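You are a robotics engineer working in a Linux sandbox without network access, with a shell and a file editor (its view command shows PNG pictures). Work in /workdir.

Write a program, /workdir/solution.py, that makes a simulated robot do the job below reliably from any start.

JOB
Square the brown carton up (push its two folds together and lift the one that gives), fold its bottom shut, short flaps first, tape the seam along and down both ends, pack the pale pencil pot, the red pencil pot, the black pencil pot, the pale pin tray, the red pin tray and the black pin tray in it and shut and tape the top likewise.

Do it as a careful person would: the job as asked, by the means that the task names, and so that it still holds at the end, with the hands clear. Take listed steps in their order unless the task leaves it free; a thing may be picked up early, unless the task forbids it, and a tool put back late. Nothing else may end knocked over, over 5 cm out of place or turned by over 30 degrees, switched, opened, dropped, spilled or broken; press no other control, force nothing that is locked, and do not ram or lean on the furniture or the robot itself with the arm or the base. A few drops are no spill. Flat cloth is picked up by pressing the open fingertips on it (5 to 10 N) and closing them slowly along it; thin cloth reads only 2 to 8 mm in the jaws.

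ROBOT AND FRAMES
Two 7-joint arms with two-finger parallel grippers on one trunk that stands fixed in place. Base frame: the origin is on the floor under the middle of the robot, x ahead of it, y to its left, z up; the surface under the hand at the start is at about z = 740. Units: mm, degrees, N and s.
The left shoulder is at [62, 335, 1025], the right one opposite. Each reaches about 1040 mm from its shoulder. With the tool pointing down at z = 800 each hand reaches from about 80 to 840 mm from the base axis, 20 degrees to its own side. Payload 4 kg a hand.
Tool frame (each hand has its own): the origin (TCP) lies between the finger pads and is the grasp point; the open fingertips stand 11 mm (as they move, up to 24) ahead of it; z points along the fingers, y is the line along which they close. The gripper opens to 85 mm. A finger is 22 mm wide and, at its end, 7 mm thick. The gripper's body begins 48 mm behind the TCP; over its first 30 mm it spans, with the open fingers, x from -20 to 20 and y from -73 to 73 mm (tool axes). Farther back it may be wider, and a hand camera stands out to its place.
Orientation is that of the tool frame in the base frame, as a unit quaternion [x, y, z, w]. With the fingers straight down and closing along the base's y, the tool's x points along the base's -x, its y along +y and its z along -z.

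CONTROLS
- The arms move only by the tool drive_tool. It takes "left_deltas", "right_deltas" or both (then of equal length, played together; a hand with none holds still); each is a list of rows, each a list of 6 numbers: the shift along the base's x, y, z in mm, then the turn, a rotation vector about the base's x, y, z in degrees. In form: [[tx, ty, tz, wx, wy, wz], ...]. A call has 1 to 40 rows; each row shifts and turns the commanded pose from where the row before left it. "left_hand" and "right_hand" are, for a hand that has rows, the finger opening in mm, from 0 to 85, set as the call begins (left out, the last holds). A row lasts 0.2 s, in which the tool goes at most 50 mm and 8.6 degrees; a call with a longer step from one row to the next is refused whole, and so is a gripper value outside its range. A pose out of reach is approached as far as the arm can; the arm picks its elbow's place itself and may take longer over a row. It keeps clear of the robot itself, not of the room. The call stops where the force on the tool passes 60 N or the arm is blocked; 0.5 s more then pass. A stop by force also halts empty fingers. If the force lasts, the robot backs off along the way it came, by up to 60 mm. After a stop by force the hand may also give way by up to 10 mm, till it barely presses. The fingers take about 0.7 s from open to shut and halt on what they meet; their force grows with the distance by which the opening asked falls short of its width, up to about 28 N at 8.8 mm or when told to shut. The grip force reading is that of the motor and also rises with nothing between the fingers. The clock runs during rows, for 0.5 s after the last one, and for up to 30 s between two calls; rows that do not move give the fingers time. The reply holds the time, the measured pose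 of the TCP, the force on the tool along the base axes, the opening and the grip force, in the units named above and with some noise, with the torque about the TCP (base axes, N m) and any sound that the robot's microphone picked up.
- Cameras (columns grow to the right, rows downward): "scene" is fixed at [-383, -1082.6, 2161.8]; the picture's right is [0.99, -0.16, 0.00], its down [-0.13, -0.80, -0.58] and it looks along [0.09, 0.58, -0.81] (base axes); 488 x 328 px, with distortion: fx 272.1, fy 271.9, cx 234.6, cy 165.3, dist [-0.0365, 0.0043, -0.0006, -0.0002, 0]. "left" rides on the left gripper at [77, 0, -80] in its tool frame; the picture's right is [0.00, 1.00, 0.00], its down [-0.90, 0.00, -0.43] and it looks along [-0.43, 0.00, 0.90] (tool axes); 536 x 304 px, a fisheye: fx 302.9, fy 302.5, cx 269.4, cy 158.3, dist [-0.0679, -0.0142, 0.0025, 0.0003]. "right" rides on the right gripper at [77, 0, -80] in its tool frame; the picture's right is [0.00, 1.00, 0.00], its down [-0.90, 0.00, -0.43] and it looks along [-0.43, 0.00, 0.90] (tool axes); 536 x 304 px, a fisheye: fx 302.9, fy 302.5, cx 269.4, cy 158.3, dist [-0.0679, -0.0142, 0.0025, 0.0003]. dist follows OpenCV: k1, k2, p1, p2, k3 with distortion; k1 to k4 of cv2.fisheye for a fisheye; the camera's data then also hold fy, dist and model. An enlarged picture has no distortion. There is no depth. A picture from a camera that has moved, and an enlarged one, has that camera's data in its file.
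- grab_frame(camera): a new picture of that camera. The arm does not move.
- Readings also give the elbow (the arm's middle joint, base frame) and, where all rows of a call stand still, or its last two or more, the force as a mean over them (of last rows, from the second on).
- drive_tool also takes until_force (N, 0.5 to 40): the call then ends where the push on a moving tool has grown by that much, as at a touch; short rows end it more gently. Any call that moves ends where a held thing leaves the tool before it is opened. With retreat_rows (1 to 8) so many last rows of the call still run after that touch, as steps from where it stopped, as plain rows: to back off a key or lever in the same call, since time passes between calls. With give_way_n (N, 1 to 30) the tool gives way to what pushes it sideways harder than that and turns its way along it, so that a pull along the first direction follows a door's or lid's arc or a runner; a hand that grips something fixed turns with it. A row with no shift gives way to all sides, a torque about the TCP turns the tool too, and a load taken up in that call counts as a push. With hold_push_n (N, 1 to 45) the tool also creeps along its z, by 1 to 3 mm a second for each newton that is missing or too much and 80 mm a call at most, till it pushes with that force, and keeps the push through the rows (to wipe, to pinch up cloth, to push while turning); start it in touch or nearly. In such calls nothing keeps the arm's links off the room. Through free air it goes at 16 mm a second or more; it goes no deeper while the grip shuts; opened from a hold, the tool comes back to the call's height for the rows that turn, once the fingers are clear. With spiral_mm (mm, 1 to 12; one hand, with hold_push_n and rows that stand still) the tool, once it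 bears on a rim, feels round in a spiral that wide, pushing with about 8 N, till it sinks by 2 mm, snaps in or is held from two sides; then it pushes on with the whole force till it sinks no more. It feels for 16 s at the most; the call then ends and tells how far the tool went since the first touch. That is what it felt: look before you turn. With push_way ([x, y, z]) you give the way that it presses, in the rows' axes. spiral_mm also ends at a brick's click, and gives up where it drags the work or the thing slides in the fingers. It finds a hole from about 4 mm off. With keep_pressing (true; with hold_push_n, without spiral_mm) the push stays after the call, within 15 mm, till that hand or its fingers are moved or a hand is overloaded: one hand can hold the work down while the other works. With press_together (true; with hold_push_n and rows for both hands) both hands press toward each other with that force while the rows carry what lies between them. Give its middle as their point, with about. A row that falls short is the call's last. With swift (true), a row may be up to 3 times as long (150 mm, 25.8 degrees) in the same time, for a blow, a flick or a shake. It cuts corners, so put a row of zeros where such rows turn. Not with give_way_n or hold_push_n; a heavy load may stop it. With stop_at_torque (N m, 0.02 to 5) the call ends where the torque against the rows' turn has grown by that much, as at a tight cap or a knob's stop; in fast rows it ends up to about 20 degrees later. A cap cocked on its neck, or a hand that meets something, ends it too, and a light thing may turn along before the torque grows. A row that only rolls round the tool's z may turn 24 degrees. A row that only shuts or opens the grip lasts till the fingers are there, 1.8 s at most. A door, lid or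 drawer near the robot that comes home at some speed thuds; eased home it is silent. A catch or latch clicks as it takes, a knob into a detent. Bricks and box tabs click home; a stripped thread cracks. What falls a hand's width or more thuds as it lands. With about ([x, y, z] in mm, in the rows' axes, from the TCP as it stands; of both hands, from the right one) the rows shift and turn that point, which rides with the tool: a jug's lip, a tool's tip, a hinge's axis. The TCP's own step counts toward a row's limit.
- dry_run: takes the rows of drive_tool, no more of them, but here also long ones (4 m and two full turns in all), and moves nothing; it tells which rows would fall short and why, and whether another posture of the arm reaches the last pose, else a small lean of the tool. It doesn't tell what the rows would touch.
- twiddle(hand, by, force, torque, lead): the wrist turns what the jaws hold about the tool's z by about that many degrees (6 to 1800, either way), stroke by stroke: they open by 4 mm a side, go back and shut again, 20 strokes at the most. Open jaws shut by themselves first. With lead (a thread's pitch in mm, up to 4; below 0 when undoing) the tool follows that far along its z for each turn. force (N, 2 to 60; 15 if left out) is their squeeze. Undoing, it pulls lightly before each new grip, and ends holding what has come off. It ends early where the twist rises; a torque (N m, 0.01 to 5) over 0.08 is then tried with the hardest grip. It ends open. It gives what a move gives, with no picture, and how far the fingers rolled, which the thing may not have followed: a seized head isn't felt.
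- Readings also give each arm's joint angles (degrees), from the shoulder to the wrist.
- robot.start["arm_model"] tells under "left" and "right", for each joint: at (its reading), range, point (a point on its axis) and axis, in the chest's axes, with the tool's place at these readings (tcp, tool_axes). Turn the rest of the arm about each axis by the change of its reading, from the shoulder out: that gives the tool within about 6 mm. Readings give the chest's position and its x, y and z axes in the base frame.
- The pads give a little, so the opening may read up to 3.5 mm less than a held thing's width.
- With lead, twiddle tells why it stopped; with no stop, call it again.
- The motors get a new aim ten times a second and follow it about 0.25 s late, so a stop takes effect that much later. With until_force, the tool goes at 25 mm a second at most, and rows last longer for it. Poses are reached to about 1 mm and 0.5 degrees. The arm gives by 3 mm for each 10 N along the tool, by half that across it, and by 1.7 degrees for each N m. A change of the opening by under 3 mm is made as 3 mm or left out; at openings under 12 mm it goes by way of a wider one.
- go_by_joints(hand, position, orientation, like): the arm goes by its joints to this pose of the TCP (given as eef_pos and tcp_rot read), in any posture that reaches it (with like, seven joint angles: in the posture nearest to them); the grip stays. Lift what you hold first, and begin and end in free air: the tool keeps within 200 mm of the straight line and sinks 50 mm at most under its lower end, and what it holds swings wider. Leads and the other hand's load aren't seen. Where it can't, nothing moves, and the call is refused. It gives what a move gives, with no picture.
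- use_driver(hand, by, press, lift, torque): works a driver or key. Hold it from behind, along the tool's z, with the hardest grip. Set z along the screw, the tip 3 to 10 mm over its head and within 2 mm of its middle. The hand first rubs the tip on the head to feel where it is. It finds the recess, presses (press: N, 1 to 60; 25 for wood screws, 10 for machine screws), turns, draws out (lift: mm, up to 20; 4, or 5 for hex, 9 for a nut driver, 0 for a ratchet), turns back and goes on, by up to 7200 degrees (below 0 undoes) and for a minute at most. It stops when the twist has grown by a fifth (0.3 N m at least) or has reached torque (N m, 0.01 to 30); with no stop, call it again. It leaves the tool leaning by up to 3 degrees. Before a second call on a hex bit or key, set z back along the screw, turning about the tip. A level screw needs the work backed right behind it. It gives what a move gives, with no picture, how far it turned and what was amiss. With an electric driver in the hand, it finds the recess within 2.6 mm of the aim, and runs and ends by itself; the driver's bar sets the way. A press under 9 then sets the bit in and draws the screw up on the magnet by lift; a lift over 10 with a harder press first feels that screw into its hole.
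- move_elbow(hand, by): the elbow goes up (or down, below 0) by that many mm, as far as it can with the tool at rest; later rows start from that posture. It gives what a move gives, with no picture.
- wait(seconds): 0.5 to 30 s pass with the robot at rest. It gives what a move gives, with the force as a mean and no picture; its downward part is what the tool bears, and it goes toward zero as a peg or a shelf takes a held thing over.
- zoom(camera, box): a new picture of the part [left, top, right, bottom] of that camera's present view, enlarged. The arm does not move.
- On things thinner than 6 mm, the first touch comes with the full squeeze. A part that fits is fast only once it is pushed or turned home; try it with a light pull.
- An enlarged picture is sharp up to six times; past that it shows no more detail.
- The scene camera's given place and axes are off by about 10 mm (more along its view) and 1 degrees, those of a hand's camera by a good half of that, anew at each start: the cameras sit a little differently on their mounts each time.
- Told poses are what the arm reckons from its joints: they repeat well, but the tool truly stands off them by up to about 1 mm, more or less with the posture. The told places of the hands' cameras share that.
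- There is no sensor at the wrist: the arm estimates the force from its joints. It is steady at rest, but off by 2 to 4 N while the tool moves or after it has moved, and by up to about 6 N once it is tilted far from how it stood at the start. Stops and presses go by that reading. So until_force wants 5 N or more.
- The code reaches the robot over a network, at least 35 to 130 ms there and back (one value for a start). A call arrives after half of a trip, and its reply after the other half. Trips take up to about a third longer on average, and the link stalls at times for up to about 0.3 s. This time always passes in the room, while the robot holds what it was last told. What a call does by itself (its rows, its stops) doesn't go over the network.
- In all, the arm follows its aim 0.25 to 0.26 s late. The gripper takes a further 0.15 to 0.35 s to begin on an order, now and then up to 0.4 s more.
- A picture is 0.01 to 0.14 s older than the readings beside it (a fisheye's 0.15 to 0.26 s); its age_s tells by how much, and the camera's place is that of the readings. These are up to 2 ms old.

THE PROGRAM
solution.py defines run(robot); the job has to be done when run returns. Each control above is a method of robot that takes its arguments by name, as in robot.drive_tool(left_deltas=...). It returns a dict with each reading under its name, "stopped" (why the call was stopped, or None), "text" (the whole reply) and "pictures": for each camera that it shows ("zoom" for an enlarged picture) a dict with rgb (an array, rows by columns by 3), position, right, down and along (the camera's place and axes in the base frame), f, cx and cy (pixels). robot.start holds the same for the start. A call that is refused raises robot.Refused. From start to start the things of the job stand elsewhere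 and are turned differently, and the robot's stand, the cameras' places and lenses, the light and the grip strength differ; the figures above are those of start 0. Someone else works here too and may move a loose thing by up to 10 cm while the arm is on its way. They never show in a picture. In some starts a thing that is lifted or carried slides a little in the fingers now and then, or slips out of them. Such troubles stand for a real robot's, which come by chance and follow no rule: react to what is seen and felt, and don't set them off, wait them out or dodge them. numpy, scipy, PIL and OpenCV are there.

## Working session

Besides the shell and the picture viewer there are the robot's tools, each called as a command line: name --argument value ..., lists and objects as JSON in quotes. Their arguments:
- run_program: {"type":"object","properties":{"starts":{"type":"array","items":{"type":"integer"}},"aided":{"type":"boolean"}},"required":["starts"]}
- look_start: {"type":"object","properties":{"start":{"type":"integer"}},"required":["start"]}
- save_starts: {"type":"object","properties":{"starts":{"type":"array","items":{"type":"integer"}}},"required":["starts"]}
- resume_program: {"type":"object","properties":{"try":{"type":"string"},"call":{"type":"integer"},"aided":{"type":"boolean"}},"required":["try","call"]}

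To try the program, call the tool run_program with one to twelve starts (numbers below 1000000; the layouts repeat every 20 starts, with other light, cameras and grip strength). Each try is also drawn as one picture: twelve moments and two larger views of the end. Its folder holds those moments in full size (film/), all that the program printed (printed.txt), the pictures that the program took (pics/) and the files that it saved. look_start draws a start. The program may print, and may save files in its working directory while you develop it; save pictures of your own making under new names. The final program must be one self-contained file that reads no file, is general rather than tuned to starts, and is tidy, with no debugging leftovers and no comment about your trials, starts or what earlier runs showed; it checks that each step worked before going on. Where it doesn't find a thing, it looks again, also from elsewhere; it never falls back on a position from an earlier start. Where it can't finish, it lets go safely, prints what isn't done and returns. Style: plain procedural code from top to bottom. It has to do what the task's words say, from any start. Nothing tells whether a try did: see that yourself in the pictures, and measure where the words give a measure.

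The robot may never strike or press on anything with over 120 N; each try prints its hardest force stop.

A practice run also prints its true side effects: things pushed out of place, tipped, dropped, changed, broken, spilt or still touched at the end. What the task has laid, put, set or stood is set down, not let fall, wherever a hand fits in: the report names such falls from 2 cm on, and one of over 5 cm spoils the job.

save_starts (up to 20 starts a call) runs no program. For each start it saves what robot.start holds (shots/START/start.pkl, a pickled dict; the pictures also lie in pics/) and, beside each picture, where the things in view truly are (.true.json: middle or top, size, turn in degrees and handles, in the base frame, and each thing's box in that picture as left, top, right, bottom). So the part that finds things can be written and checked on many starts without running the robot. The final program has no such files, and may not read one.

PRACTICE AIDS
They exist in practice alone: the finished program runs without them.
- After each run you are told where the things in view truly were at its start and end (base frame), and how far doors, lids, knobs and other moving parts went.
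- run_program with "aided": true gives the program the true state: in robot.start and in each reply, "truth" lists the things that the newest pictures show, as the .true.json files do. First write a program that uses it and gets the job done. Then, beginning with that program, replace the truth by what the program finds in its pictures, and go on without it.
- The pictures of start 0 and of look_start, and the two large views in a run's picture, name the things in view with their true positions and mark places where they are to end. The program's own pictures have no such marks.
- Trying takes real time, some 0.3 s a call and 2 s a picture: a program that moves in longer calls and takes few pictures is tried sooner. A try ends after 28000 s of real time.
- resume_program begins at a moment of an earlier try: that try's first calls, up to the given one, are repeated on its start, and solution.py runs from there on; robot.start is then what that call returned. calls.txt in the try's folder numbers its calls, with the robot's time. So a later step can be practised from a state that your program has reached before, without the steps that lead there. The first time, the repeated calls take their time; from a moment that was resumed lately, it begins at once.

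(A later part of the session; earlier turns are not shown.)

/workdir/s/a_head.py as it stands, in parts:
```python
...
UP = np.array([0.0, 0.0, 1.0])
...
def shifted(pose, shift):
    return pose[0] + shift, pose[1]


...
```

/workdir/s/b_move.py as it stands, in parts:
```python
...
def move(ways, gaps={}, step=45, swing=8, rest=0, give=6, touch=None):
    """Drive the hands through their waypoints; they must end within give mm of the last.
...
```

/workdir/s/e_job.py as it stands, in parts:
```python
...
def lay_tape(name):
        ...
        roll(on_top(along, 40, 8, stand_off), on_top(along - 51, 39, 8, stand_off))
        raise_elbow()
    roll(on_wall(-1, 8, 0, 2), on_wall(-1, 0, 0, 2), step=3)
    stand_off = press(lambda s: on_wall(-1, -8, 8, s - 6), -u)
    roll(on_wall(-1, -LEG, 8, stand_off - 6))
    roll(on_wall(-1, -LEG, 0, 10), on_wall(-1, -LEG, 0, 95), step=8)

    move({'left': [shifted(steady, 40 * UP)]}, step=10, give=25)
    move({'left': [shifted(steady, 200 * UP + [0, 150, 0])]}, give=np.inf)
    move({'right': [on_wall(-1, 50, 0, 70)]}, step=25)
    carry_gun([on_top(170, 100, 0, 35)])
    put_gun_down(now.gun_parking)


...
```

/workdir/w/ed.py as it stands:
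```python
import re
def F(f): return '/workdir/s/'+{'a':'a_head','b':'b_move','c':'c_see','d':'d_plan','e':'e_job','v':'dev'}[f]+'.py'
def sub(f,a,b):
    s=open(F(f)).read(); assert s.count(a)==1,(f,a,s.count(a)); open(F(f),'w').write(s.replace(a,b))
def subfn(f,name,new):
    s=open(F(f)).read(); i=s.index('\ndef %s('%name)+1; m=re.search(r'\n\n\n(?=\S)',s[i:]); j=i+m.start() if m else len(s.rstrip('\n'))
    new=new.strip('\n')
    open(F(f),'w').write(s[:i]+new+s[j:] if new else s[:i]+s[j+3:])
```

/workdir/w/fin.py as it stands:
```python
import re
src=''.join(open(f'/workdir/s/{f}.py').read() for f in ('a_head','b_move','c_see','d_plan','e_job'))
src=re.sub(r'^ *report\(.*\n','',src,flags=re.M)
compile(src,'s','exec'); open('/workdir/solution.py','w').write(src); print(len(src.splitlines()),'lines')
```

```bash
cd /workdir; sed -n 215,495p s/e_job.py
```

```text
    come_near('tape gun', lambda: {'right': pulling_path(now.places['tape gun'], shift, swerve)}, 45)
    path = pulling_path(now.places['tape gun'], shift, swerve)
    descend({'right': path[1:2]}, 10)
    move({'right': path[2:]}, step=6, give=20)
    now.places['tape gun'] = np.r_[now.places['tape gun'][:2] + shift[:2], now.places['tape gun'][2:]]


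def turn_gun_over():
    slide_gun(handy_place())
    roll = min((-180, 180), key=lambda roll: least_strain('right', overturning_path(now.places['tape gun'], roll)))
    come_near('tape gun', lambda: {'right': overturning_path(now.places['tape gun'], roll)}, 45)
    path = overturning_path(now.places['tape gun'], roll)
    descend({'right': path[1:2]})
    take('tape gun', 'right', (16, 27))
    move({'right': path[2:-12]}, step=15, swing=7, give=15)
    move({'right': path[-12:]}, step=10, rest=1, give=15)
    release_gun(now.places['tape gun'][:3])


def recover_gun():
    """Get the gun to lie on its plate where it can be taken, if it has fallen otherwise."""
    for _ in range(6):
        place = now.places['tape gun']
        if len(place) == 3 and not gun_hindrance(place):
            return
        stand_by('left')
        if gun_hindrance(place):
            pull_gun_clear()
        elif place[3] < 135:
            lay_gun_flat()
        else:
            turn_gun_over()
        look_at('tape gun')
    raise Failed('the tape gun does not come to lie on its plate within reach')


def park_gun():
    now.gun_parking = parking_place()
    slide_gun(now.gun_parking)


def check_grip():
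    """See how the gun sits in the fingers, by the red hub of its roll."""
    (position, rotation), shot = pose_of('right'), shoot('right')

    def grip_at(change):
        return now.grip[0] + change[:3], spin(change[3:]) @ now.grip[1]

    def hub(change):
        grip = grip_at(change)
        return [position + (drum(*HUB[:2], 37.5, HUB[2:]) - grip[0]) @ grip[1] @ rotation.T]
    tape = shot.rgb[..., 1] - shot.rgb[..., 2]
    shot.clear[:] = 1
    shot.rgb, level = np.dstack([tape] * 3), 0.4 * np.percentile(np.append(tape[shot.warm > 0.9], 0.5), 80)
    change, sure = fit(hub, np.zeros(6), np.array([10, 1, 8, 1.5, 10, 1.5]), [shot], (16, 9, 4, 2), lambda _: level - tape)
    report('grip', change, sure, [shot], hub(change))
    if sure < 0.5 or gap_of('right') < 16:
        raise Failed('the tape gun has turned in the fingers')
    now.grip = grip_at(change)


def carry_gun(path):
    way = way_with_gun(path)
    report('height', joints_of('right'), way[6][0][2], [])
    move({'right': way + path[:1]}, step=20, swing=7, rest=1, give=15)
    now.aim['right'] = pose_of('right')


def put_gun_down(place):
    carry_gun([shifted(on_lying_gun(place, now.grip), rise * UP) for rise in (80, 0)])
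    with suppress(Failed):
        check_grip()
    pose = on_lying_gun(place, now.grip)
    move({'right': [shifted(pose, -8 * UP)]}, step=5, rest=1, touch=7, give=15)
    release_gun(place)
    find_gun()


# ---------------------------------------------------------------- squaring and turning the carton

def drag_flat_carton(goal):
    """Slide the flat carton with two fingertips pressed on it."""
    def path(away):
        start = now.places['flat carton']
        return ([dragging_pose(start, away, height) for height in (200, 25)]
                + [dragging_pose(place, away, 3) for place in between(start, goal)] + [dragging_pose(goal, away, 25)])
    planes = obstacles(others('flat carton'))
    away = cheapest(range(-85, 86, 17), lambda away: (away + 85) / 100 + stretch('right', path(away)),
                    lambda away: crowding(hand_skin(path(away), 85), planes, 15),
                    lambda away: least_strain('right', path(away)))[0]
    come_near('flat carton', lambda: {'right': path(away)}, 85)
    move({'right': path(away)[1:2]})
    move({'right': path(away)[2:]}, step=5, swing=2)
    now.places['flat carton'] = goal
    look_at('flat carton')


def square_up():
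    """Push the folds together till the walls rise, bend them well past square, and let them come back."""
    def poses(angles, apart=0, rise=0):
        return {hand: [shifted(squaring_pose(hand, now.places['flat carton'], angle, apart), rise * UP) for angle in angles]
                for hand in HANDS}

    def approach():
        for _ in range(2):
            goal = squaring_place()
            if np.array_equal(goal, now.places['flat carton']):
                break
            drag_flat_carton(goal)
        return {hand: poses([2], 16, 150)[hand] + way for hand, way in poses([2, 80, 135]).items()}
    if 'flat carton' not in now.places:
        return
    come_near('flat carton', approach, 50)
    move(poses([2], 16, 30), rest=1)
    if not glance('flat carton', HANDS):
        raise Failed('the flat carton is no longer between the hands')
    descend(poses([2], 16))
    now.outcomes = [('lying carton', squared_place(now.places['flat carton']))]
    move(poses([2]), step=3, give=15)
    move(poses(np.arange(4, 136, 2.5)), rest=4, give=15)
    move(poses(np.arange(132, 84, -2.5)), rest=1, give=15)
    move(poses([85], 40), step=8)
    if look_for(now.outcomes + [('flat carton', now.places['flat carton'])]) == 'flat carton':
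        raise Failed('the carton has fallen flat again')


def attitudes(place):
    """The four ways up that the carton may be once its bottom is taped."""
    return [(name, carton_at(*place[:3], **{end: (90,) * 4})) for name, end in (
        ('lying carton', 'lower'), ('upright carton', 'lower'), ('lying carton', 'upper'), ('inverted carton', 'upper'))]


def squeeze():
    """The force with which the hands press on what is between them."""
    return (force_on('left') - force_on('right')) @ unit(now.aim['left'][0] - now.aim['right'][0]) / 2


def carry(goal_name, goal):
    """Take the carton between both hands to goal."""
    def paths():
        ends = name, now.places[name], goal_name, goal
        return {hand: carrying_path(hand, *ends, styles[hand]) for hand in HANDS}

    def approach():
        planes = obstacles(others(name))
        styles.update({hand: carrying_style(hand, name, now.places[name], goal_name, goal, planes)[0] for hand in HANDS})
        return {hand: [shifted(path[0], 130 * UP)] + path for hand, path in paths().items()}
    name, styles = carton(), {}
    come_near(name, approach, SPREAD)
    descend({hand: path[:1] for hand, path in paths().items()})
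    may_tumble = goal_name != name and now.places[name][4:].max() > 60
    now.outcomes = attitudes(goal) if may_tumble else [(goal_name, goal), (name, now.places[name])]
    pressed, *legs, released = [{hand: [path[i]] for hand, path in paths().items()} for i in range(1, 12)]
    free = squeeze()
    move(pressed, step=6, rest=2, give=12)
    for leg in legs:
        report('carry', None, squeeze() - free, [])
        if squeeze() - free < 2.5:
            raise Failed('the carton is not fast between the hands')
        move(leg, step=5 if leg is legs[-1] else 18, swing=5, give=np.inf)
    move(released, step=6, give=12)
    if look_for(now.outcomes) != goal_name or apart(now.places[goal_name], goal) > 60:
        raise Failed('the carton has not come along')


def stand_bottom_up():
    now.planned['inverted carton'] = work_place(carton(), 'inverted carton')
    carry('inverted carton', now.planned['inverted carton'])


def stand_upright():
    if carton() == 'lying carton' and now.places[carton()][4] > 45:
        stand_bottom_up()
    if carton() == 'inverted carton':
        now.planned['upright carton'] = work_place(carton(), 'upright carton')
        carry('lying carton', resting_place(now.planned['upright carton']))
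    carry('upright carton', now.planned['upright carton'])


def bring_back(name):
    """Return the standing carton to its place, if it has been pushed away from there."""
    if apart(now.places[name], now.planned[name]) > 55:
        carry(name, np.r_[now.planned[name][:3], now.places[name][3:]])


# ---------------------------------------------------------------- the flaps

def with_flaps(name, *angles):
    return np.r_[now.places[name][:4], angles, now.places[name][8:]]


def look_at_flaps(name, *expected):
    """Find the carton afresh. Returns its upper flaps' angles: left, right, near and far."""
    look_for([(name, with_flaps(name, *(expected or now.places[name][4:8])))])
    now.places[name] = with_flaps(name, *flap_angles(name, now.shots))
    report(name, now.places[name], 0, [])
    return now.places[name][4:8]


def fold_flaps(name):
    """Fold the short flaps in and hold them, then fold the long flaps over them."""
    bring_back(name)
    left, right, near, far = look_at_flaps(name)
    top, u, v = top_of(name)

    def leaning(angle, camera_side):
        return tool_axes(-UP * cos(angle) + u * sin(angle), camera_side)

    def short(hand, angle, stand_off=0, lean=-22):
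        point, normal = flap_face(top + 26 * v, SIDE[hand] * u, True, angle,
                                  np.interp(angle, [55, 90], [64, 42 if hand == 'left' else 66]))
        point = point + normal * (1.5 + stand_off)
        if hand == 'left':
            return touching(point, normal, leaning(35, -u))
        return touching(point, normal, leaning(lean, v), 85, 1)

    def long(hand, angle, press=0):
        """A push on its face would shove the light carton along, so a long flap is taken down by its edge."""
        out = SIDE[hand] * v
        point, _ = flap_face(top + (-68 if hand == 'left' else 45) * u, out, False, angle,
                             FLAP - np.interp(angle, [10, 35, 70], [7, 2.5, 0]))
        point = point + (1.5 * abs(sin(angle)) - press) * UP + np.interp(angle, [0, 60, 90], [2, 3, 18]) * out
        return touching(point, UP, leaning(35, v)) if hand == 'left' else touching(point, UP, leaning(0, v), 85)

    def fold_long(hand, start):
        over = shifted(long(hand, start), 28 * UP)
        move({hand: [raised(hand, now.aim[hand], over[0][2]), over]}, step=25)
        move({hand: [long(hand, start)]}, step=5, give=12)
        stopped = move({hand: [long(hand, angle) for angle in np.linspace(start, 90, 18)] + [long(hand, 90, 8)]},
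                       step=8, rest=3, give=15, touch=35)
        report('fold', None, 0, [])
        if not stopped and force_on(hand)[2] < 3 or pose_of(hand)[0][2] > long(hand, 90)[0][2] + 6:
            raise Failed('a long flap has not come down')
    begin = min(left, right, 0)
    travel({hand: [shifted(short(hand, begin, 22), 70 * UP), short(hand, 95, lean=0), long(hand, 0), long(hand, 90)]
            for hand in HANDS}, 85)
    top, u, v = check_still(name, HANDS)
    set_fingers('left', 0)
    now.outcomes = [(name, with_flaps(name, *angles)) for angles in ((48, 48, near, far), (88, 88, 50, 50))]
    if max(near, far) < 30:
        descend({hand: [short(hand, begin, 22)] for hand in HANDS})
        move({hand: [short(hand, angle) for angle in np.linspace(begin - 5, 95, 16)] + [short(hand, 95, lean=0)]
              for hand in HANDS}, step=8, swing=4, give=12)
    fold_long('left', near)
    fold_long('right', far)
    move({hand: [shifted(now.aim[hand], 90 * UP)] for hand in HANDS}, step=12)
    if look_at_flaps(name, 88, 88, 50, 50).min() < 25:
        raise Failed('the flaps have sprung open')
    now.places[name][4:6] = 88


def spread_long_flaps():
    """Bend both long flaps outward, so that a hand gets down between them."""
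    name = 'upright carton'
    top, u, v = top_of(name)

    def inside(hand, angle):
        point, normal = flap_face(top, SIDE[hand] * v, False, angle, 66)
        return touching(point - 1.5 * normal, -normal, tool_axes(-UP * cos(30) - SIDE[hand] * u * sin(30), -v))
    travel({hand: [shifted(inside(hand, 22), 70 * UP), inside(hand, -42)] for hand in HANDS}, 0)
    top, u, v = check_still(name, HANDS)
    move({hand: [inside(hand, 22)] for hand in HANDS}, step=15)
    move({hand: [inside(hand, angle) for angle in np.linspace(15, -42, 12)] for hand in HANDS}, step=8, rest=2, give=12)
    move({hand: [inside(hand, -25), inside(hand, 0), shifted(inside(hand, 0), 60 * UP)] for hand in HANDS}, step=12)
    if look_at_flaps(name, 0, 0, -16, -16)[2:].max() > -5:
        raise Failed('a long flap has not stayed out')


# ---------------------------------------------------------------- taping

def tape_is_on(name):
    """Whether the tape shows all along the seam and well down both ends."""
    look_for([(name, with_flaps(name, 90, 90, 90, 90))], (300, -30, 350))
    top, u, v = top_of(name)
    seam = np.any([tape_shows(shot, top + 2 * UP + between(-105 * u, 105 * u, 36), v) for shot in now.shots], axis=0)
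    ends = taped_ends(name, now.places[name], now.shots)
    report('tape', np.array([seam.mean(), *ends]), 0, [])
    return seam.mean() > 0.95 and ends.min() > 0.75


def lay_tape(name):
```

```bash
cd /workdir; grep -n "def steadying_poses" -A22 s/d_plan.py; grep -n "def taping_path" -A16 s/d_plan.py; grep -n "def roller_on_wall" -A14 s/d_plan.py;  grep -n "def way_with_gun" -A32 s/d_plan.py; cat w/tr.sh; ls runs | tail -20; RUN=094 w/tr.sh 120 131
```

```text
129:def steadying_poses(name, place):
130-    """The left hand's poses that hold the long flaps down for the tape: astride the seam, and beside it."""
131-    middle, axes = carton_frame(name, place)
132-    u, v, _ = axes.T
133-    spot = middle + (HALF_HEIGHT + 1.5) * UP - 60 * u
134-    return (touching(spot, UP, tool_axes(-UP * cos(35) + u * sin(35), UP), 80),
135-            touching(spot + 62 * v, UP, tool_axes(0.9 * u - 0.55 * v - UP, v)))
136-
137-
138-def overturning_path(place, roll):
139-    """The hand's path as it lifts the overturned gun by the end of its handle till it hangs in line with the
140-    fingers, rolls it half a turn and lays it down again, its nose first."""
141-    def about_nose(pose, angle, rise=0):
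142-        return shifted(pose, 282 * (heading(place[2])[0] * (1 - cos(angle)) + UP * sin(angle)) + rise * UP)
143-    picks = [on_lying_gun(place, (HANDLE_END, gun_grip(42)[1] @ turn(UP, roll * share))) for share in np.linspace(0, 1, 5)]
144-    return ([shifted(picks[0], 100 * UP)] + [about_nose(picks[0], angle) for angle in (0, 15, 30, 45)]
145-            + [about_nose(pose, 50, 60) for pose in picks] + [about_nose(picks[-1], angle) for angle in range(55, -1, -5)])
146-
147-
148-def laying_path(place):
149-    """The hand's path as it takes the gun that stands on its edge by its roll, and leans it toward its plate.
150-    It comes from above, or from the nose's side where the handle stands up."""
151-    nose, _, axle = (turn(UP, place[2]) @ spin(place[3:])).T
120:def taping_path(name, place):
121-    """The right hand's way, roughly, as it lays a strip of tape."""
122-    middle, axes = carton_frame(name, place)
123-    work = middle + HALF_HEIGHT * UP, axes[:, 0], gun_grip(50)
124-    return [roller_on_wall(*work, 1, 0, 0, 70), roller_on_wall(*work, 1, -LEG, 8),
125-            *[roller_on_top(*work, 0, pitch, 8) for pitch in (118, 92, 66, 40)],
126-            roller_on_top(*work, -101, 38, 8), roller_on_wall(*work, -1, -LEG, 8)]
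127-
128-
129-def steadying_poses(name, place):
130-    """The left hand's poses that hold the long flaps down for the tape: astride the seam, and beside it."""
131-    middle, axes = carton_frame(name, place)
132-    u, v, _ = axes.T
133-    spot = middle + (HALF_HEIGHT + 1.5) * UP - 60 * u
134-    return (touching(spot, UP, tool_axes(-UP * cos(35) + u * sin(35), UP), 80),
135-            touching(spot + 62 * v, UP, tool_axes(0.9 * u - 0.55 * v - UP, v)))
136-
111:def roller_on_wall(top, u, grip, end, height, force, stand_off=0):
112-    point = top + end * (111.5 + stand_off) * u + height * UP
113-    return rolling_pose(point, end * u, u, 122 if end > 0 else np.interp(stand_off, [10, 95], [38, 58]), grip, force)
114-
115-
116-def roller_on_top(top, u, grip, along, pitch, force, stand_off=0):
117-    return rolling_pose(top + along * u + (2.5 + stand_off) * UP, UP, u, pitch, grip, force)
118-
119-
120-def taping_path(name, place):
121-    """The right hand's way, roughly, as it lays a strip of tape."""
122-    middle, axes = carton_frame(name, place)
123-    work = middle + HALF_HEIGHT * UP, axes[:, 0], gun_grip(50)
124-    return [roller_on_wall(*work, 1, 0, 0, 70), roller_on_wall(*work, 1, -LEG, 8),
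125-            *[roller_on_top(*work, 0, pitch, 8) for pitch in (118, 92, 66, 40)],
340:def way_with_gun(path):
341-    """Waypoints that take the gun to the start of the path: clear of everything, no higher than need be,
342-    and turning it the way round that keeps the last joint in its range."""
343-    planes, bulk = obstacles(others('tape gun')) + [TABLE_TOP], skin(now.load + hand_blocks(22))
344-    start, present, ways = now.aim['right'], joints_of('right'), []
345-    short, last_axis = turn_between(start[1], path[0][1]), forward('right', present[None])[3][0, 6]
346-    rotation_vector = min(short, short - 360 * unit(short + 1e-6),
347-                          key=lambda way: abs(present[6] + way @ last_axis + 65) + np.linalg.norm(way) / 2)
348-    for height, bulge in product((860, 900, 940, 990, 1040, 1090, 1150), (0, 80, 160)):
349-        first, last = raised('right', start, height)[0], raised('right', path[0], height)[0]
350-        ways.append([(first + share * (last - first) + [bulge * sin(180 * share), 0, 0],
351-                      spin(share * rotation_vector) @ start[1]) for share in np.linspace(0, 1, 13)])
352-    return cheapest(ways, lambda way: (way[6][0][2] - TABLE) / 25 + way[6][0][0] / 40 + stretch('right', way[1:-1]),
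353-                    lambda way: crowding(np.vstack([bulk @ rotation.T + position for position, rotation in way]), planes, 40),
354-                    lambda way: strain('right', present[None], [start] + way + path)[0] / 2)[0]
355-
356-
357-def gun_hindrance(place):
358-    """The cost of taking the gun from above: of reaching for it, and of what stands in the hand's way."""
359-    on_edge = len(place) > 3 and place[3] < 135
360-    pose = laying_path(place)[1] if on_edge else on_lying_gun(place, gun_grip(0))
361-    hand = hand_skin([shifted(pose, rise * UP) for rise in (0, 40, 80)], 85 if on_edge else 45)
362-    return stretch('right', [shifted(pose, 110 * UP)]) + 50 * (clearance(hand, obstacles(others('tape gun'))) < 1)
363-
364-
365-def pulling_choice():
366-    """The least shift that brings the gun to where it can be taken, and the hand's way to come at it."""
367-    def goal(shift):
368-        return np.r_[place[:2] + shift[:2], place[2:]]
369-    place, planes = now.places['tape gun'], obstacles(others('tape gun'))
370-    shift = cheapest([length * heading(yaw)[0] for length in (60, 90, 120, 160, 200) for yaw in range(0, 360, 15)],
371-                     lambda shift: np.linalg.norm(shift) / 40,
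372-                     lambda shift: (max(0, overhang(skin(shape('tape gun', goal(shift)))) + 10) / 5) ** 2,
#!/bin/bash
# tr.sh from to [j|f|jf]
f=$(ls -d /workdir/runs/* | tail -1); [ -n "$RUN" ] && f=$(ls -d /workdir/runs/$RUN)
awk -v a=${1:-0} -v b=${2:-99999} '$1>=a && $1<=b' $f/trace.txt | { [[ $3 == *j* ]] && cat || sed 's/ J\[[^]]*\] E\[[^]]*\]//g'; } | { [[ $3 == *f* ]] && cat || sed -E 's/[a-z][bt]=[-0-9]+ ?//g'; } | sed 's/\[ /[/g' | cut -c1-260
089_start109
090_start109
091_start109
091_start12
091_start17
091_start3
092_start120
092_start121
092_start122
092_start123
092_start124
092_start125
092_start126
092_start127
092_start128
092_start129
092_start130
092_start131
093_start127
094_start126ls: cannot access '/workdir/runs/094': No such file or directory
awk: fatal: cannot open file `/trace.txt' for reading: No such file or directory
```

```bash
cd /workdir; ls runs/092_start126; RUN=092_start126 w/tr.sh 122 133 jf | cut -c1-330; sed -n 120,133p runs/092_start126/calls.txt | cut -c1-200
```

```text
calls.txt
film
film.png
pics
printed.txt
solution.py
120 338.7 s move_elbow
121 339.6 s move_elbow
122 342.6 s drive_tool
123 345.0 s drive_tool
124 347.6 s drive_tool
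125 350.7 s drive_tool
126 352.5 s drive_tool
127 354.1 s drive_tool
128 355.7 s drive_tool
129 361.1 s drive_tool
130 363.4 s drive_tool
131 364.8 s drive_tool
132 365.8 s drive_tool
133 366.9 s drive_toolawk: fatal: cannot open file `/workdir/runs/092_start126/trace.txt' for reading: No such file or directory
```

```bash
cd /workdir; python3 w/chk.py 092_start120 092_start121 092_start122 092_start123 092_start124 092_start125; cp w/o.png w/o1.png; python3 w/chk.py 092_start126 092_start128 092_start129 092_start130 092_start131; cp w/o.png w/o2.png
```

```text
(no output)
```

View /workdir/w/o1.png

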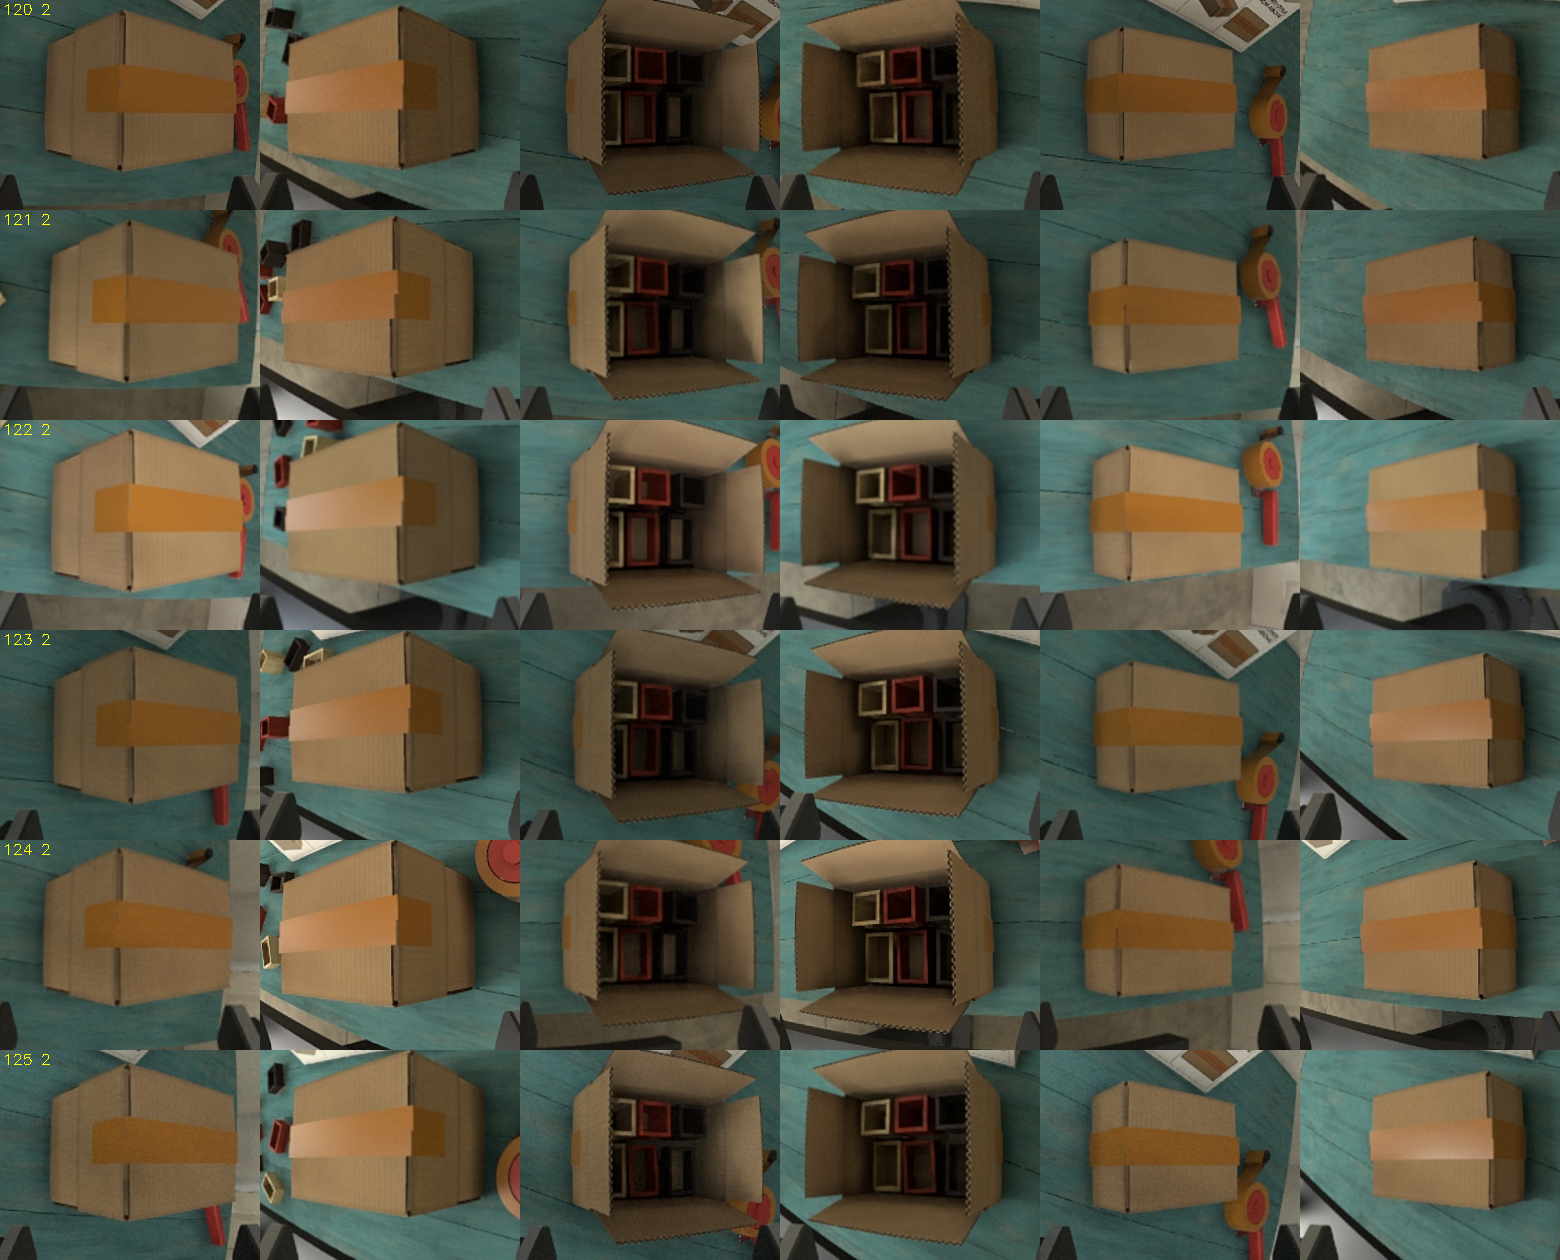

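View /workdir/w/o2.png

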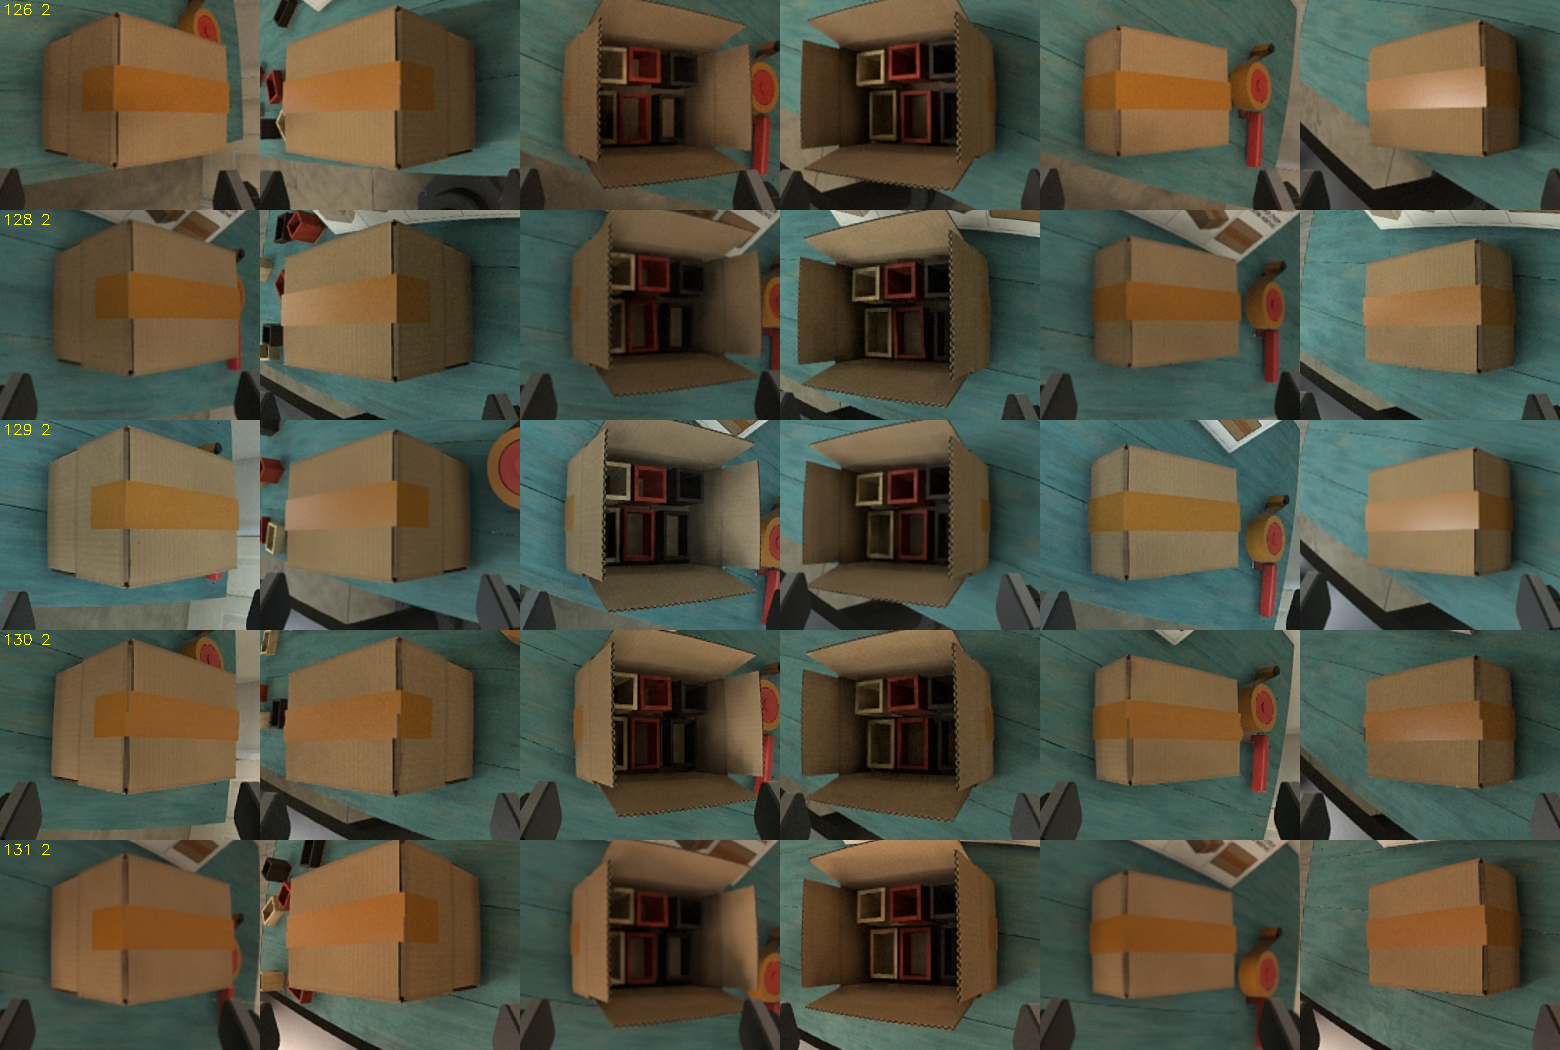

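```bash
cd /workdir; cat runs/094_start126/printed.txt | head -40; ls runs/094_start126/pics | tail; cat w/chk.py; cat w/ld.py
```

```text
time: 361.1
left_eef_pos: [577.4, -83.2, 1134.9]
left_tcp_rot: [0.913, -0.056, -0.155, 0.374]
left_force: [1.6, 0.7, 2.0]
left_wrist_torque: [0.21, 0.08, -0.29]
left_finger_gap: 0.0
left_grasp_force: 24.4
left_joint angles: [13.0, 58.9, -42.3, 18.0, -12.1, 101.8, -31.6]
left_elbow: [410.0, 255.9, 1246.1]
right_eef_pos: [531.6, -67.9, 1144.9]
right_tcp_rot: [-0.086, 0.909, -0.232, 0.335]
right_force: [-0.3, 1.9, -5.6]
right_wrist_torque: [0.07, 0.17, -0.16]
right_finger_gap: 22.1
right_grasp_force: 30.1
right_joint angles: [19.8, 32.7, -59.7, 78.9, -106.2, -98.7, -66.3]
right_elbow: [271.9, -263.2, 1382.2]
right joints allow a turn about the tool's z of: [110.0, -240.0]
chest position: [0.0, -0.1, 1024.7]
chest axes: [[1.0, -0.0001, 0.0], [0.0001, 1.0, 0.0001], [0.0, -0.0001, 1.0]]
stops so far: 1
stopped in row 9 (left hand): the arm was blocked; the commanded pose is now the measured one
158_scene.json
158_scene.png
159_zoom.json
159_zoom.png
# chk.py runs... : bottom tape, contents, top tape from the program's own pictures
import sys,glob,json,cv2,numpy as np
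rows=[]
for run in sys.argv[1:]:
    fs=[f for f in sorted(glob.glob(f'/workdir/runs/{run}/pics/*.png'),key=lambda f:int(f.split('/')[-1].split('_')[0])) if 'scene' not in f]
    P=[np.array(json.load(open(f[:-4]+'.json'))['position']) for f in fs]; N=[int(f.split('/')[-1].split('_')[0]) for f in fs]
    pairs=[(i,np.linalg.norm(P[i]-P[i+1]),P[i][2]) for i in range(len(fs)-1) if N[i+1]-N[i]==1 and 'left' in fs[i] and 'right' in fs[i+1]]
    tape=[i for i,d,z in pairs if abs(d-600)<6 and abs(z-1150)<6]
    looks=[i for i,d,z in pairs if abs(d-420)<6 and abs(z-1200)<6 and i<tape[-1]]
    def red(i):
        im=cv2.imread(fs[i]).astype(float)[80:220,200:340]; return ((im[...,2]>2.0*im[...,1])&(im[...,2]>25)).sum()*(np.median(im.mean(2))<0.62*np.median(cv2.imread(fs[i]).mean(2)))
    full=[i for i in looks if red(i)+red(i+1)>150][-1]
    bottom=[i for i in tape if i<full][-1]
    row=[cv2.imread(fs[j])[45:255,138:398] for i in (bottom,full,tape[-1]) for j in (i,i+1)]
    row=np.hstack(row).copy(); cv2.putText(row,run[-3:]+' %d'%len(tape),(2,14),0,.5,(0,255,255),1); rows.append(row)
cv2.imwrite('/workdir/w/o.png',np.vstack(rows))
import pickle,sys,glob
src=''.join(open(f'/workdir/s/{f}.py').read() for f in ('a_head','b_move','c_see','d_plan','e_job'))
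exec(compile(src,'s','exec'))
np.set_printoptions(precision=2,suppress=True,linewidth=200)
now.held=now.lost=None; now.blocked=[]; now.untidy=False; now.fallen=set()
def load(p):
    name,place,sh,now.mount,now.table_colour,now.truth=pickle.load(open(glob.glob('/workdir/runs/'+p+'.pkl')[0],'rb'))
    return name,place,[read_picture(*s) for s in sh]
import zlib,base64,time
read_arms(pickle.load(open('/workdir/shots/3/start.pkl','rb')))
def state(run,k):
    t,s=open(glob.glob(f'/workdir/runs/{run}*/state{k:02d}.txt')[0]).read().split('\n'); now.__dict__.update(pickle.loads(zlib.decompress(base64.b64decode(s))))
import json,os
def pic(f):
    j=json.load(open(f[:-4]+'.json')); j={k:(np.array(v) if isinstance(v,list) else v) for k,v in j.items()}; j['rgb']=cv2.imread(f)[:,:,::-1].copy(); return j
def survey_shots(run):
    d=f'/workdir/runs/{run}/pics/'; fs=[f for f in sorted(glob.glob(d+'*.png')) if '/000_' not in f and 'scene' not in f][:8]; ps=[(f[-8:-4]=='left' and 'left' or 'right',pic(f)) for f in fs]; out=[]
    def pose(p):
        R=np.column_stack([p[k] for k in ('right','down','along')])@CAMERA_AXES.T; return (p['position']-R@CAMERA_AT,R),85
    for i in range(0,8,2):
        hands={h:pose(p) for h,p in ps[i:i+2]}; out+=[read_picture(h,p,hands) for h,p in ps[i:i+2]]
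    return out
def true_leaflet(layout):
    for run in sorted(glob.glob('/workdir/runs/0[78]*')):
        if int(run.split('start')[1])%20!=layout: continue
        for f in sorted(glob.glob(run+'/v*.pkl'))[:14]:
            for t in pickle.load(open(f,'rb'))[5]:
                if t['name']=='leaflet': return np.r_[t['centre'][:2],t['yaw']],t['size']
```

```bash
cd /workdir; cp -r s s_bak15; cd w; python3 - <<'E'
from ed import *
sub('e',"""    move({'left': [shifted(steady, 200 * UP + [0, 150, 0])]}, give=np.inf)""","""    move({'left': [shifted(steady, 200 * UP + [0, aside, 0]) for aside in (150, 400)]}, give=np.inf)""")
E
cd ..; cat runs/092_start121/printed.txt; sed -n 578,760p s/e_job.py
```

```text
Trouble while trying to pack the black pin tray: the right hand did not get where it should
# ---------------------------------------------------------------- packing

def lower(hand, put, leeway):
    """Lower a pot or tray to its pose, or within the leeway of it, feeling round for a way where it catches.
    Returns whether it stands."""
    for count, nudge in enumerate([(0, 0), (0, 0), (-6, 0), (6, 0), (0, -6), (0, 6), *product((-9, 9), (-6, 6))]):
        goal = shifted(put, put[1] @ [*nudge, 0])
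        move({hand: [shifted(goal, UP * (now.aim[hand][0][2] - goal[0][2]))]}, step=5, give=10)
        move({hand: [shifted(goal, -4 * UP)]}, step=5, rest=1, touch=6, give=10)
        report('put', None, pose_of(hand)[0][2] - put[0][2], [])
        if pose_of(hand)[0][2] < put[0][2] + (leeway if count else 8):
            return True
        move({hand: [shifted(now.aim[hand], 8 * UP)]}, step=5, give=10)
    return False


def shift_item(name):
    """Take a pot or tray by one of its walls and set it down in the carton, or on its way there."""
    choice = []

    def path():
        return item_path(name, *choice[1:])

    def approach():
        choice[:] = packing_choice(name)[0]
        stand_by(other(choice[0]))
        return {choice[0]: path()}
    come_near(name, approach, 24, height=1020)
    hand, _, goal = choice
    move({hand: [shifted(path()[1], 52 * UP)]}, step=20, rest=1)
    if not glance(name, [hand], 8):
        raise Failed(f'the {name} is no longer under the hand')
    if move({hand: path()[1:2]}, step=5, rest=1, touch=8):
        if name in now.fallen:
            now.places[name] = np.r_[now.places[name], UPSIDE_DOWN]
            return
        raise Failed('something is in the way of the fingers')
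    take(name, hand, (2, 9))
    move({hand: path()[2:-1]}, step=30, rest=1)
    expected = now.places[carton()]
    if goal is None and glance(carton(), [hand], 16):
        now.places[carton()] = expected
    above, put = path()[-2:]
    move({hand: [above]})
    if not lower(hand, put, 56 if now.untidy and ITEMS[name] is TRAY else 26):
        now.blocked += [name] * now.untidy
        raise Failed(f'the {name} does not go down into its place')
    now.held, now.places = None, others(name) | ({} if goal is None else {name: goal})
    set_fingers(hand, 15)
    move({hand: [shifted(now.aim[hand], 25 * UP)]}, step=8)
    move({hand: [above]}, step=25)


def tip_item(name):
    """Take a pot or tray out into the open. If it has fallen over, give it a quarter turn toward standing."""
    hand, goal, leans, flip, quarter = tipping_choice(name)[0]
    width = width_of(name, quarter)
    gap = round(min(85, width + 18))
    stand_by(other(hand))
    come_near(name, lambda: {hand: tipping_path(name, goal, leans, flip, quarter)}, gap, height=1020)
    path = tipping_path(name, goal, leans, flip, quarter)
    descend({hand: path[1:3]})
    take(name, hand, (width - 7, width + 4))
    move({hand: path[3:-1]}, step=25, swing=6)
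    move({hand: [shifted(path[-1], -4 * UP)]}, step=5, rest=1, touch=6, give=10)
    now.held, place = None, tipped(goal, leans)
    set_fingers(hand, gap)
    move({hand: path[-2:-1]}, step=15)
    if leans[0] != leans[1]:
        opening = turn(UP, place[2]) @ spin(place[3:]) @ UP
        place = place[:3] if opening[2] > 0.5 else np.r_[place[:2], np.degrees(np.arctan2(*opening[1::-1])), ON_SIDE]
    now.places[name] = place
    look_at(name)


def pack(name):
    for _ in range(9):
        if name not in now.places:
            return
        if len(now.places[name]) > 3 or hemmed_in(name):
            tip_item(name)
        else:
            shift_item(name)
    raise Failed(f'the {name} does not get into the carton')


# ---------------------------------------------------------------- the job

def let_go():
    """Let go of what is held, which then has to be looked for."""
    now.lost, now.held, now.lost_at = now.held, None, pose_of(now.holder)[0]
    set_fingers(now.holder, round(gap_of(now.holder) + 20))


def put_back():
    """Lower what is held, by feel, where it was taken from."""
    hand, name = now.holder, now.held
    position, rotation = now.taken_at if name in ITEMS else (now.taken_at[0], now.aim[hand][1])
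    move({hand: [raised(hand, (position, rotation), 1090)]}, step=25, give=np.inf)
    if name in ITEMS:
        move({hand: [(position + 50 * UP, rotation)]}, step=25, give=np.inf)
    move({hand: [(position - 12 * UP, rotation)]}, step=5, touch=7, give=20)
    let_go()


def withdraw():
    """After a mishap: give way to whatever presses, set down what is held, and take the hands up and aside."""
    if now.held == 'tape gun' and now.aim['right'][0][2] < GUN_HEIGHT + 10:
        let_go()
    for hand in HANDS:
        push = force_on(hand) * [1, 1, 0]
        if np.linalg.norm(push) > 7:
            move({hand: [shifted(now.aim[hand], 20 * unit(push))]}, step=8, give=np.inf)
    for hand in ('right', 'left'):     # the left hand may be what keeps the carton in its place
        move({hand: [shifted(now.aim[hand], 40 * UP)]}, step=10, give=np.inf)
    for hand in HANDS:
        move({hand: [raised(hand, now.aim[hand], 1090)]}, step=25, rest=1, give=np.inf)
        now.aim[hand] = pose_of(hand)
    if now.held:
        stand_by(other(now.holder))
    if now.held == 'tape gun' and now.grip:
        with suppress(Failed):
            put_gun_down(now.gun_parking)
    if now.held:
        put_back()
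    for hand in sorted(HANDS, key=lambda hand: SIDE[hand] * now.aim[hand][0][1] > 0):
        stand_by(hand)


def look_for_lost():
    """Find what has been lost. A pot or tray that was lost over the carton and is nowhere else lies in it."""
    name, place = now.lost, now.places[now.lost]
    now.fallen.add(name)
    back = (place[:2] - now.lost_at[:2]) / 2
    now.places[name] = np.r_[now.lost_at[:2] + back / max(1, np.linalg.norm(back) / 70), place[2]]
    try:
        look_at(name)
    except NotFound:
        if name not in ITEMS or np.linalg.norm(now.lost_at[:2] - now.places[carton()][:2]) > 220:
            raise
        print(f'The {name} is not on the table; it is taken to have fallen into the carton')
        now.places, now.untidy = others(name), True
    now.lost = None


def look_again():
    """Find the carton as it was, or as the step that went wrong may have left it, and what has been lost."""
    look_for([(carton(), now.places[carton()])] + now.outcomes)
    if now.lost:
        look_for_lost()
    recover_gun()


def attempt(what, step):
    """Do a step, over again where it goes wrong. Returns whether it is done."""
    now.outcomes = []
    for count in range(9):
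        try:
            if count:
                withdraw()
                look_again()
            step()
            return True
        except Exception as trouble:
            print(f'Trouble while trying to {what}: {trouble}')
    return False


def begin(robot):
    now.robot, now.last, now.held, now.lost = robot, robot.start, None, None
    now.aim = {hand: pose_of(hand) for hand in HANDS}
    now.mount = {hand: np.zeros(6) for hand in HANDS}
    now.table_colour, now.planned, now.fallen, now.blocked, now.untidy = {}, {}, set(), [], False
    read_arms(robot.start)


STEPS = [('find the things', survey),
         ('make room for the carton', park_gun),
         ('square the carton up', square_up),
         ('stand it bottom up', stand_bottom_up),
         ('fold its bottom shut', lambda: fold_flaps('inverted carton')),
         ('tape its bottom', lambda: tape_seam('inverted carton')),
         ('stand it upright', stand_upright),
```

```bash
cd /workdir; python3 w/fin.py; python3 w/lint.py; wc solution.py; grep -c "report\|truth\|open(" solution.py; md5sum solution.py; cp solution.py w/sol_A.py
```

```text
2031 lines
undefined set()
unused ['run'] []
long [(236, 126), (1103, 126), (1325, 126), (1801, 126)] 2042
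 2031 12675 99126 solution.py
0
517974777537fa3c1cbdc90ea9589b79  solution.py
```

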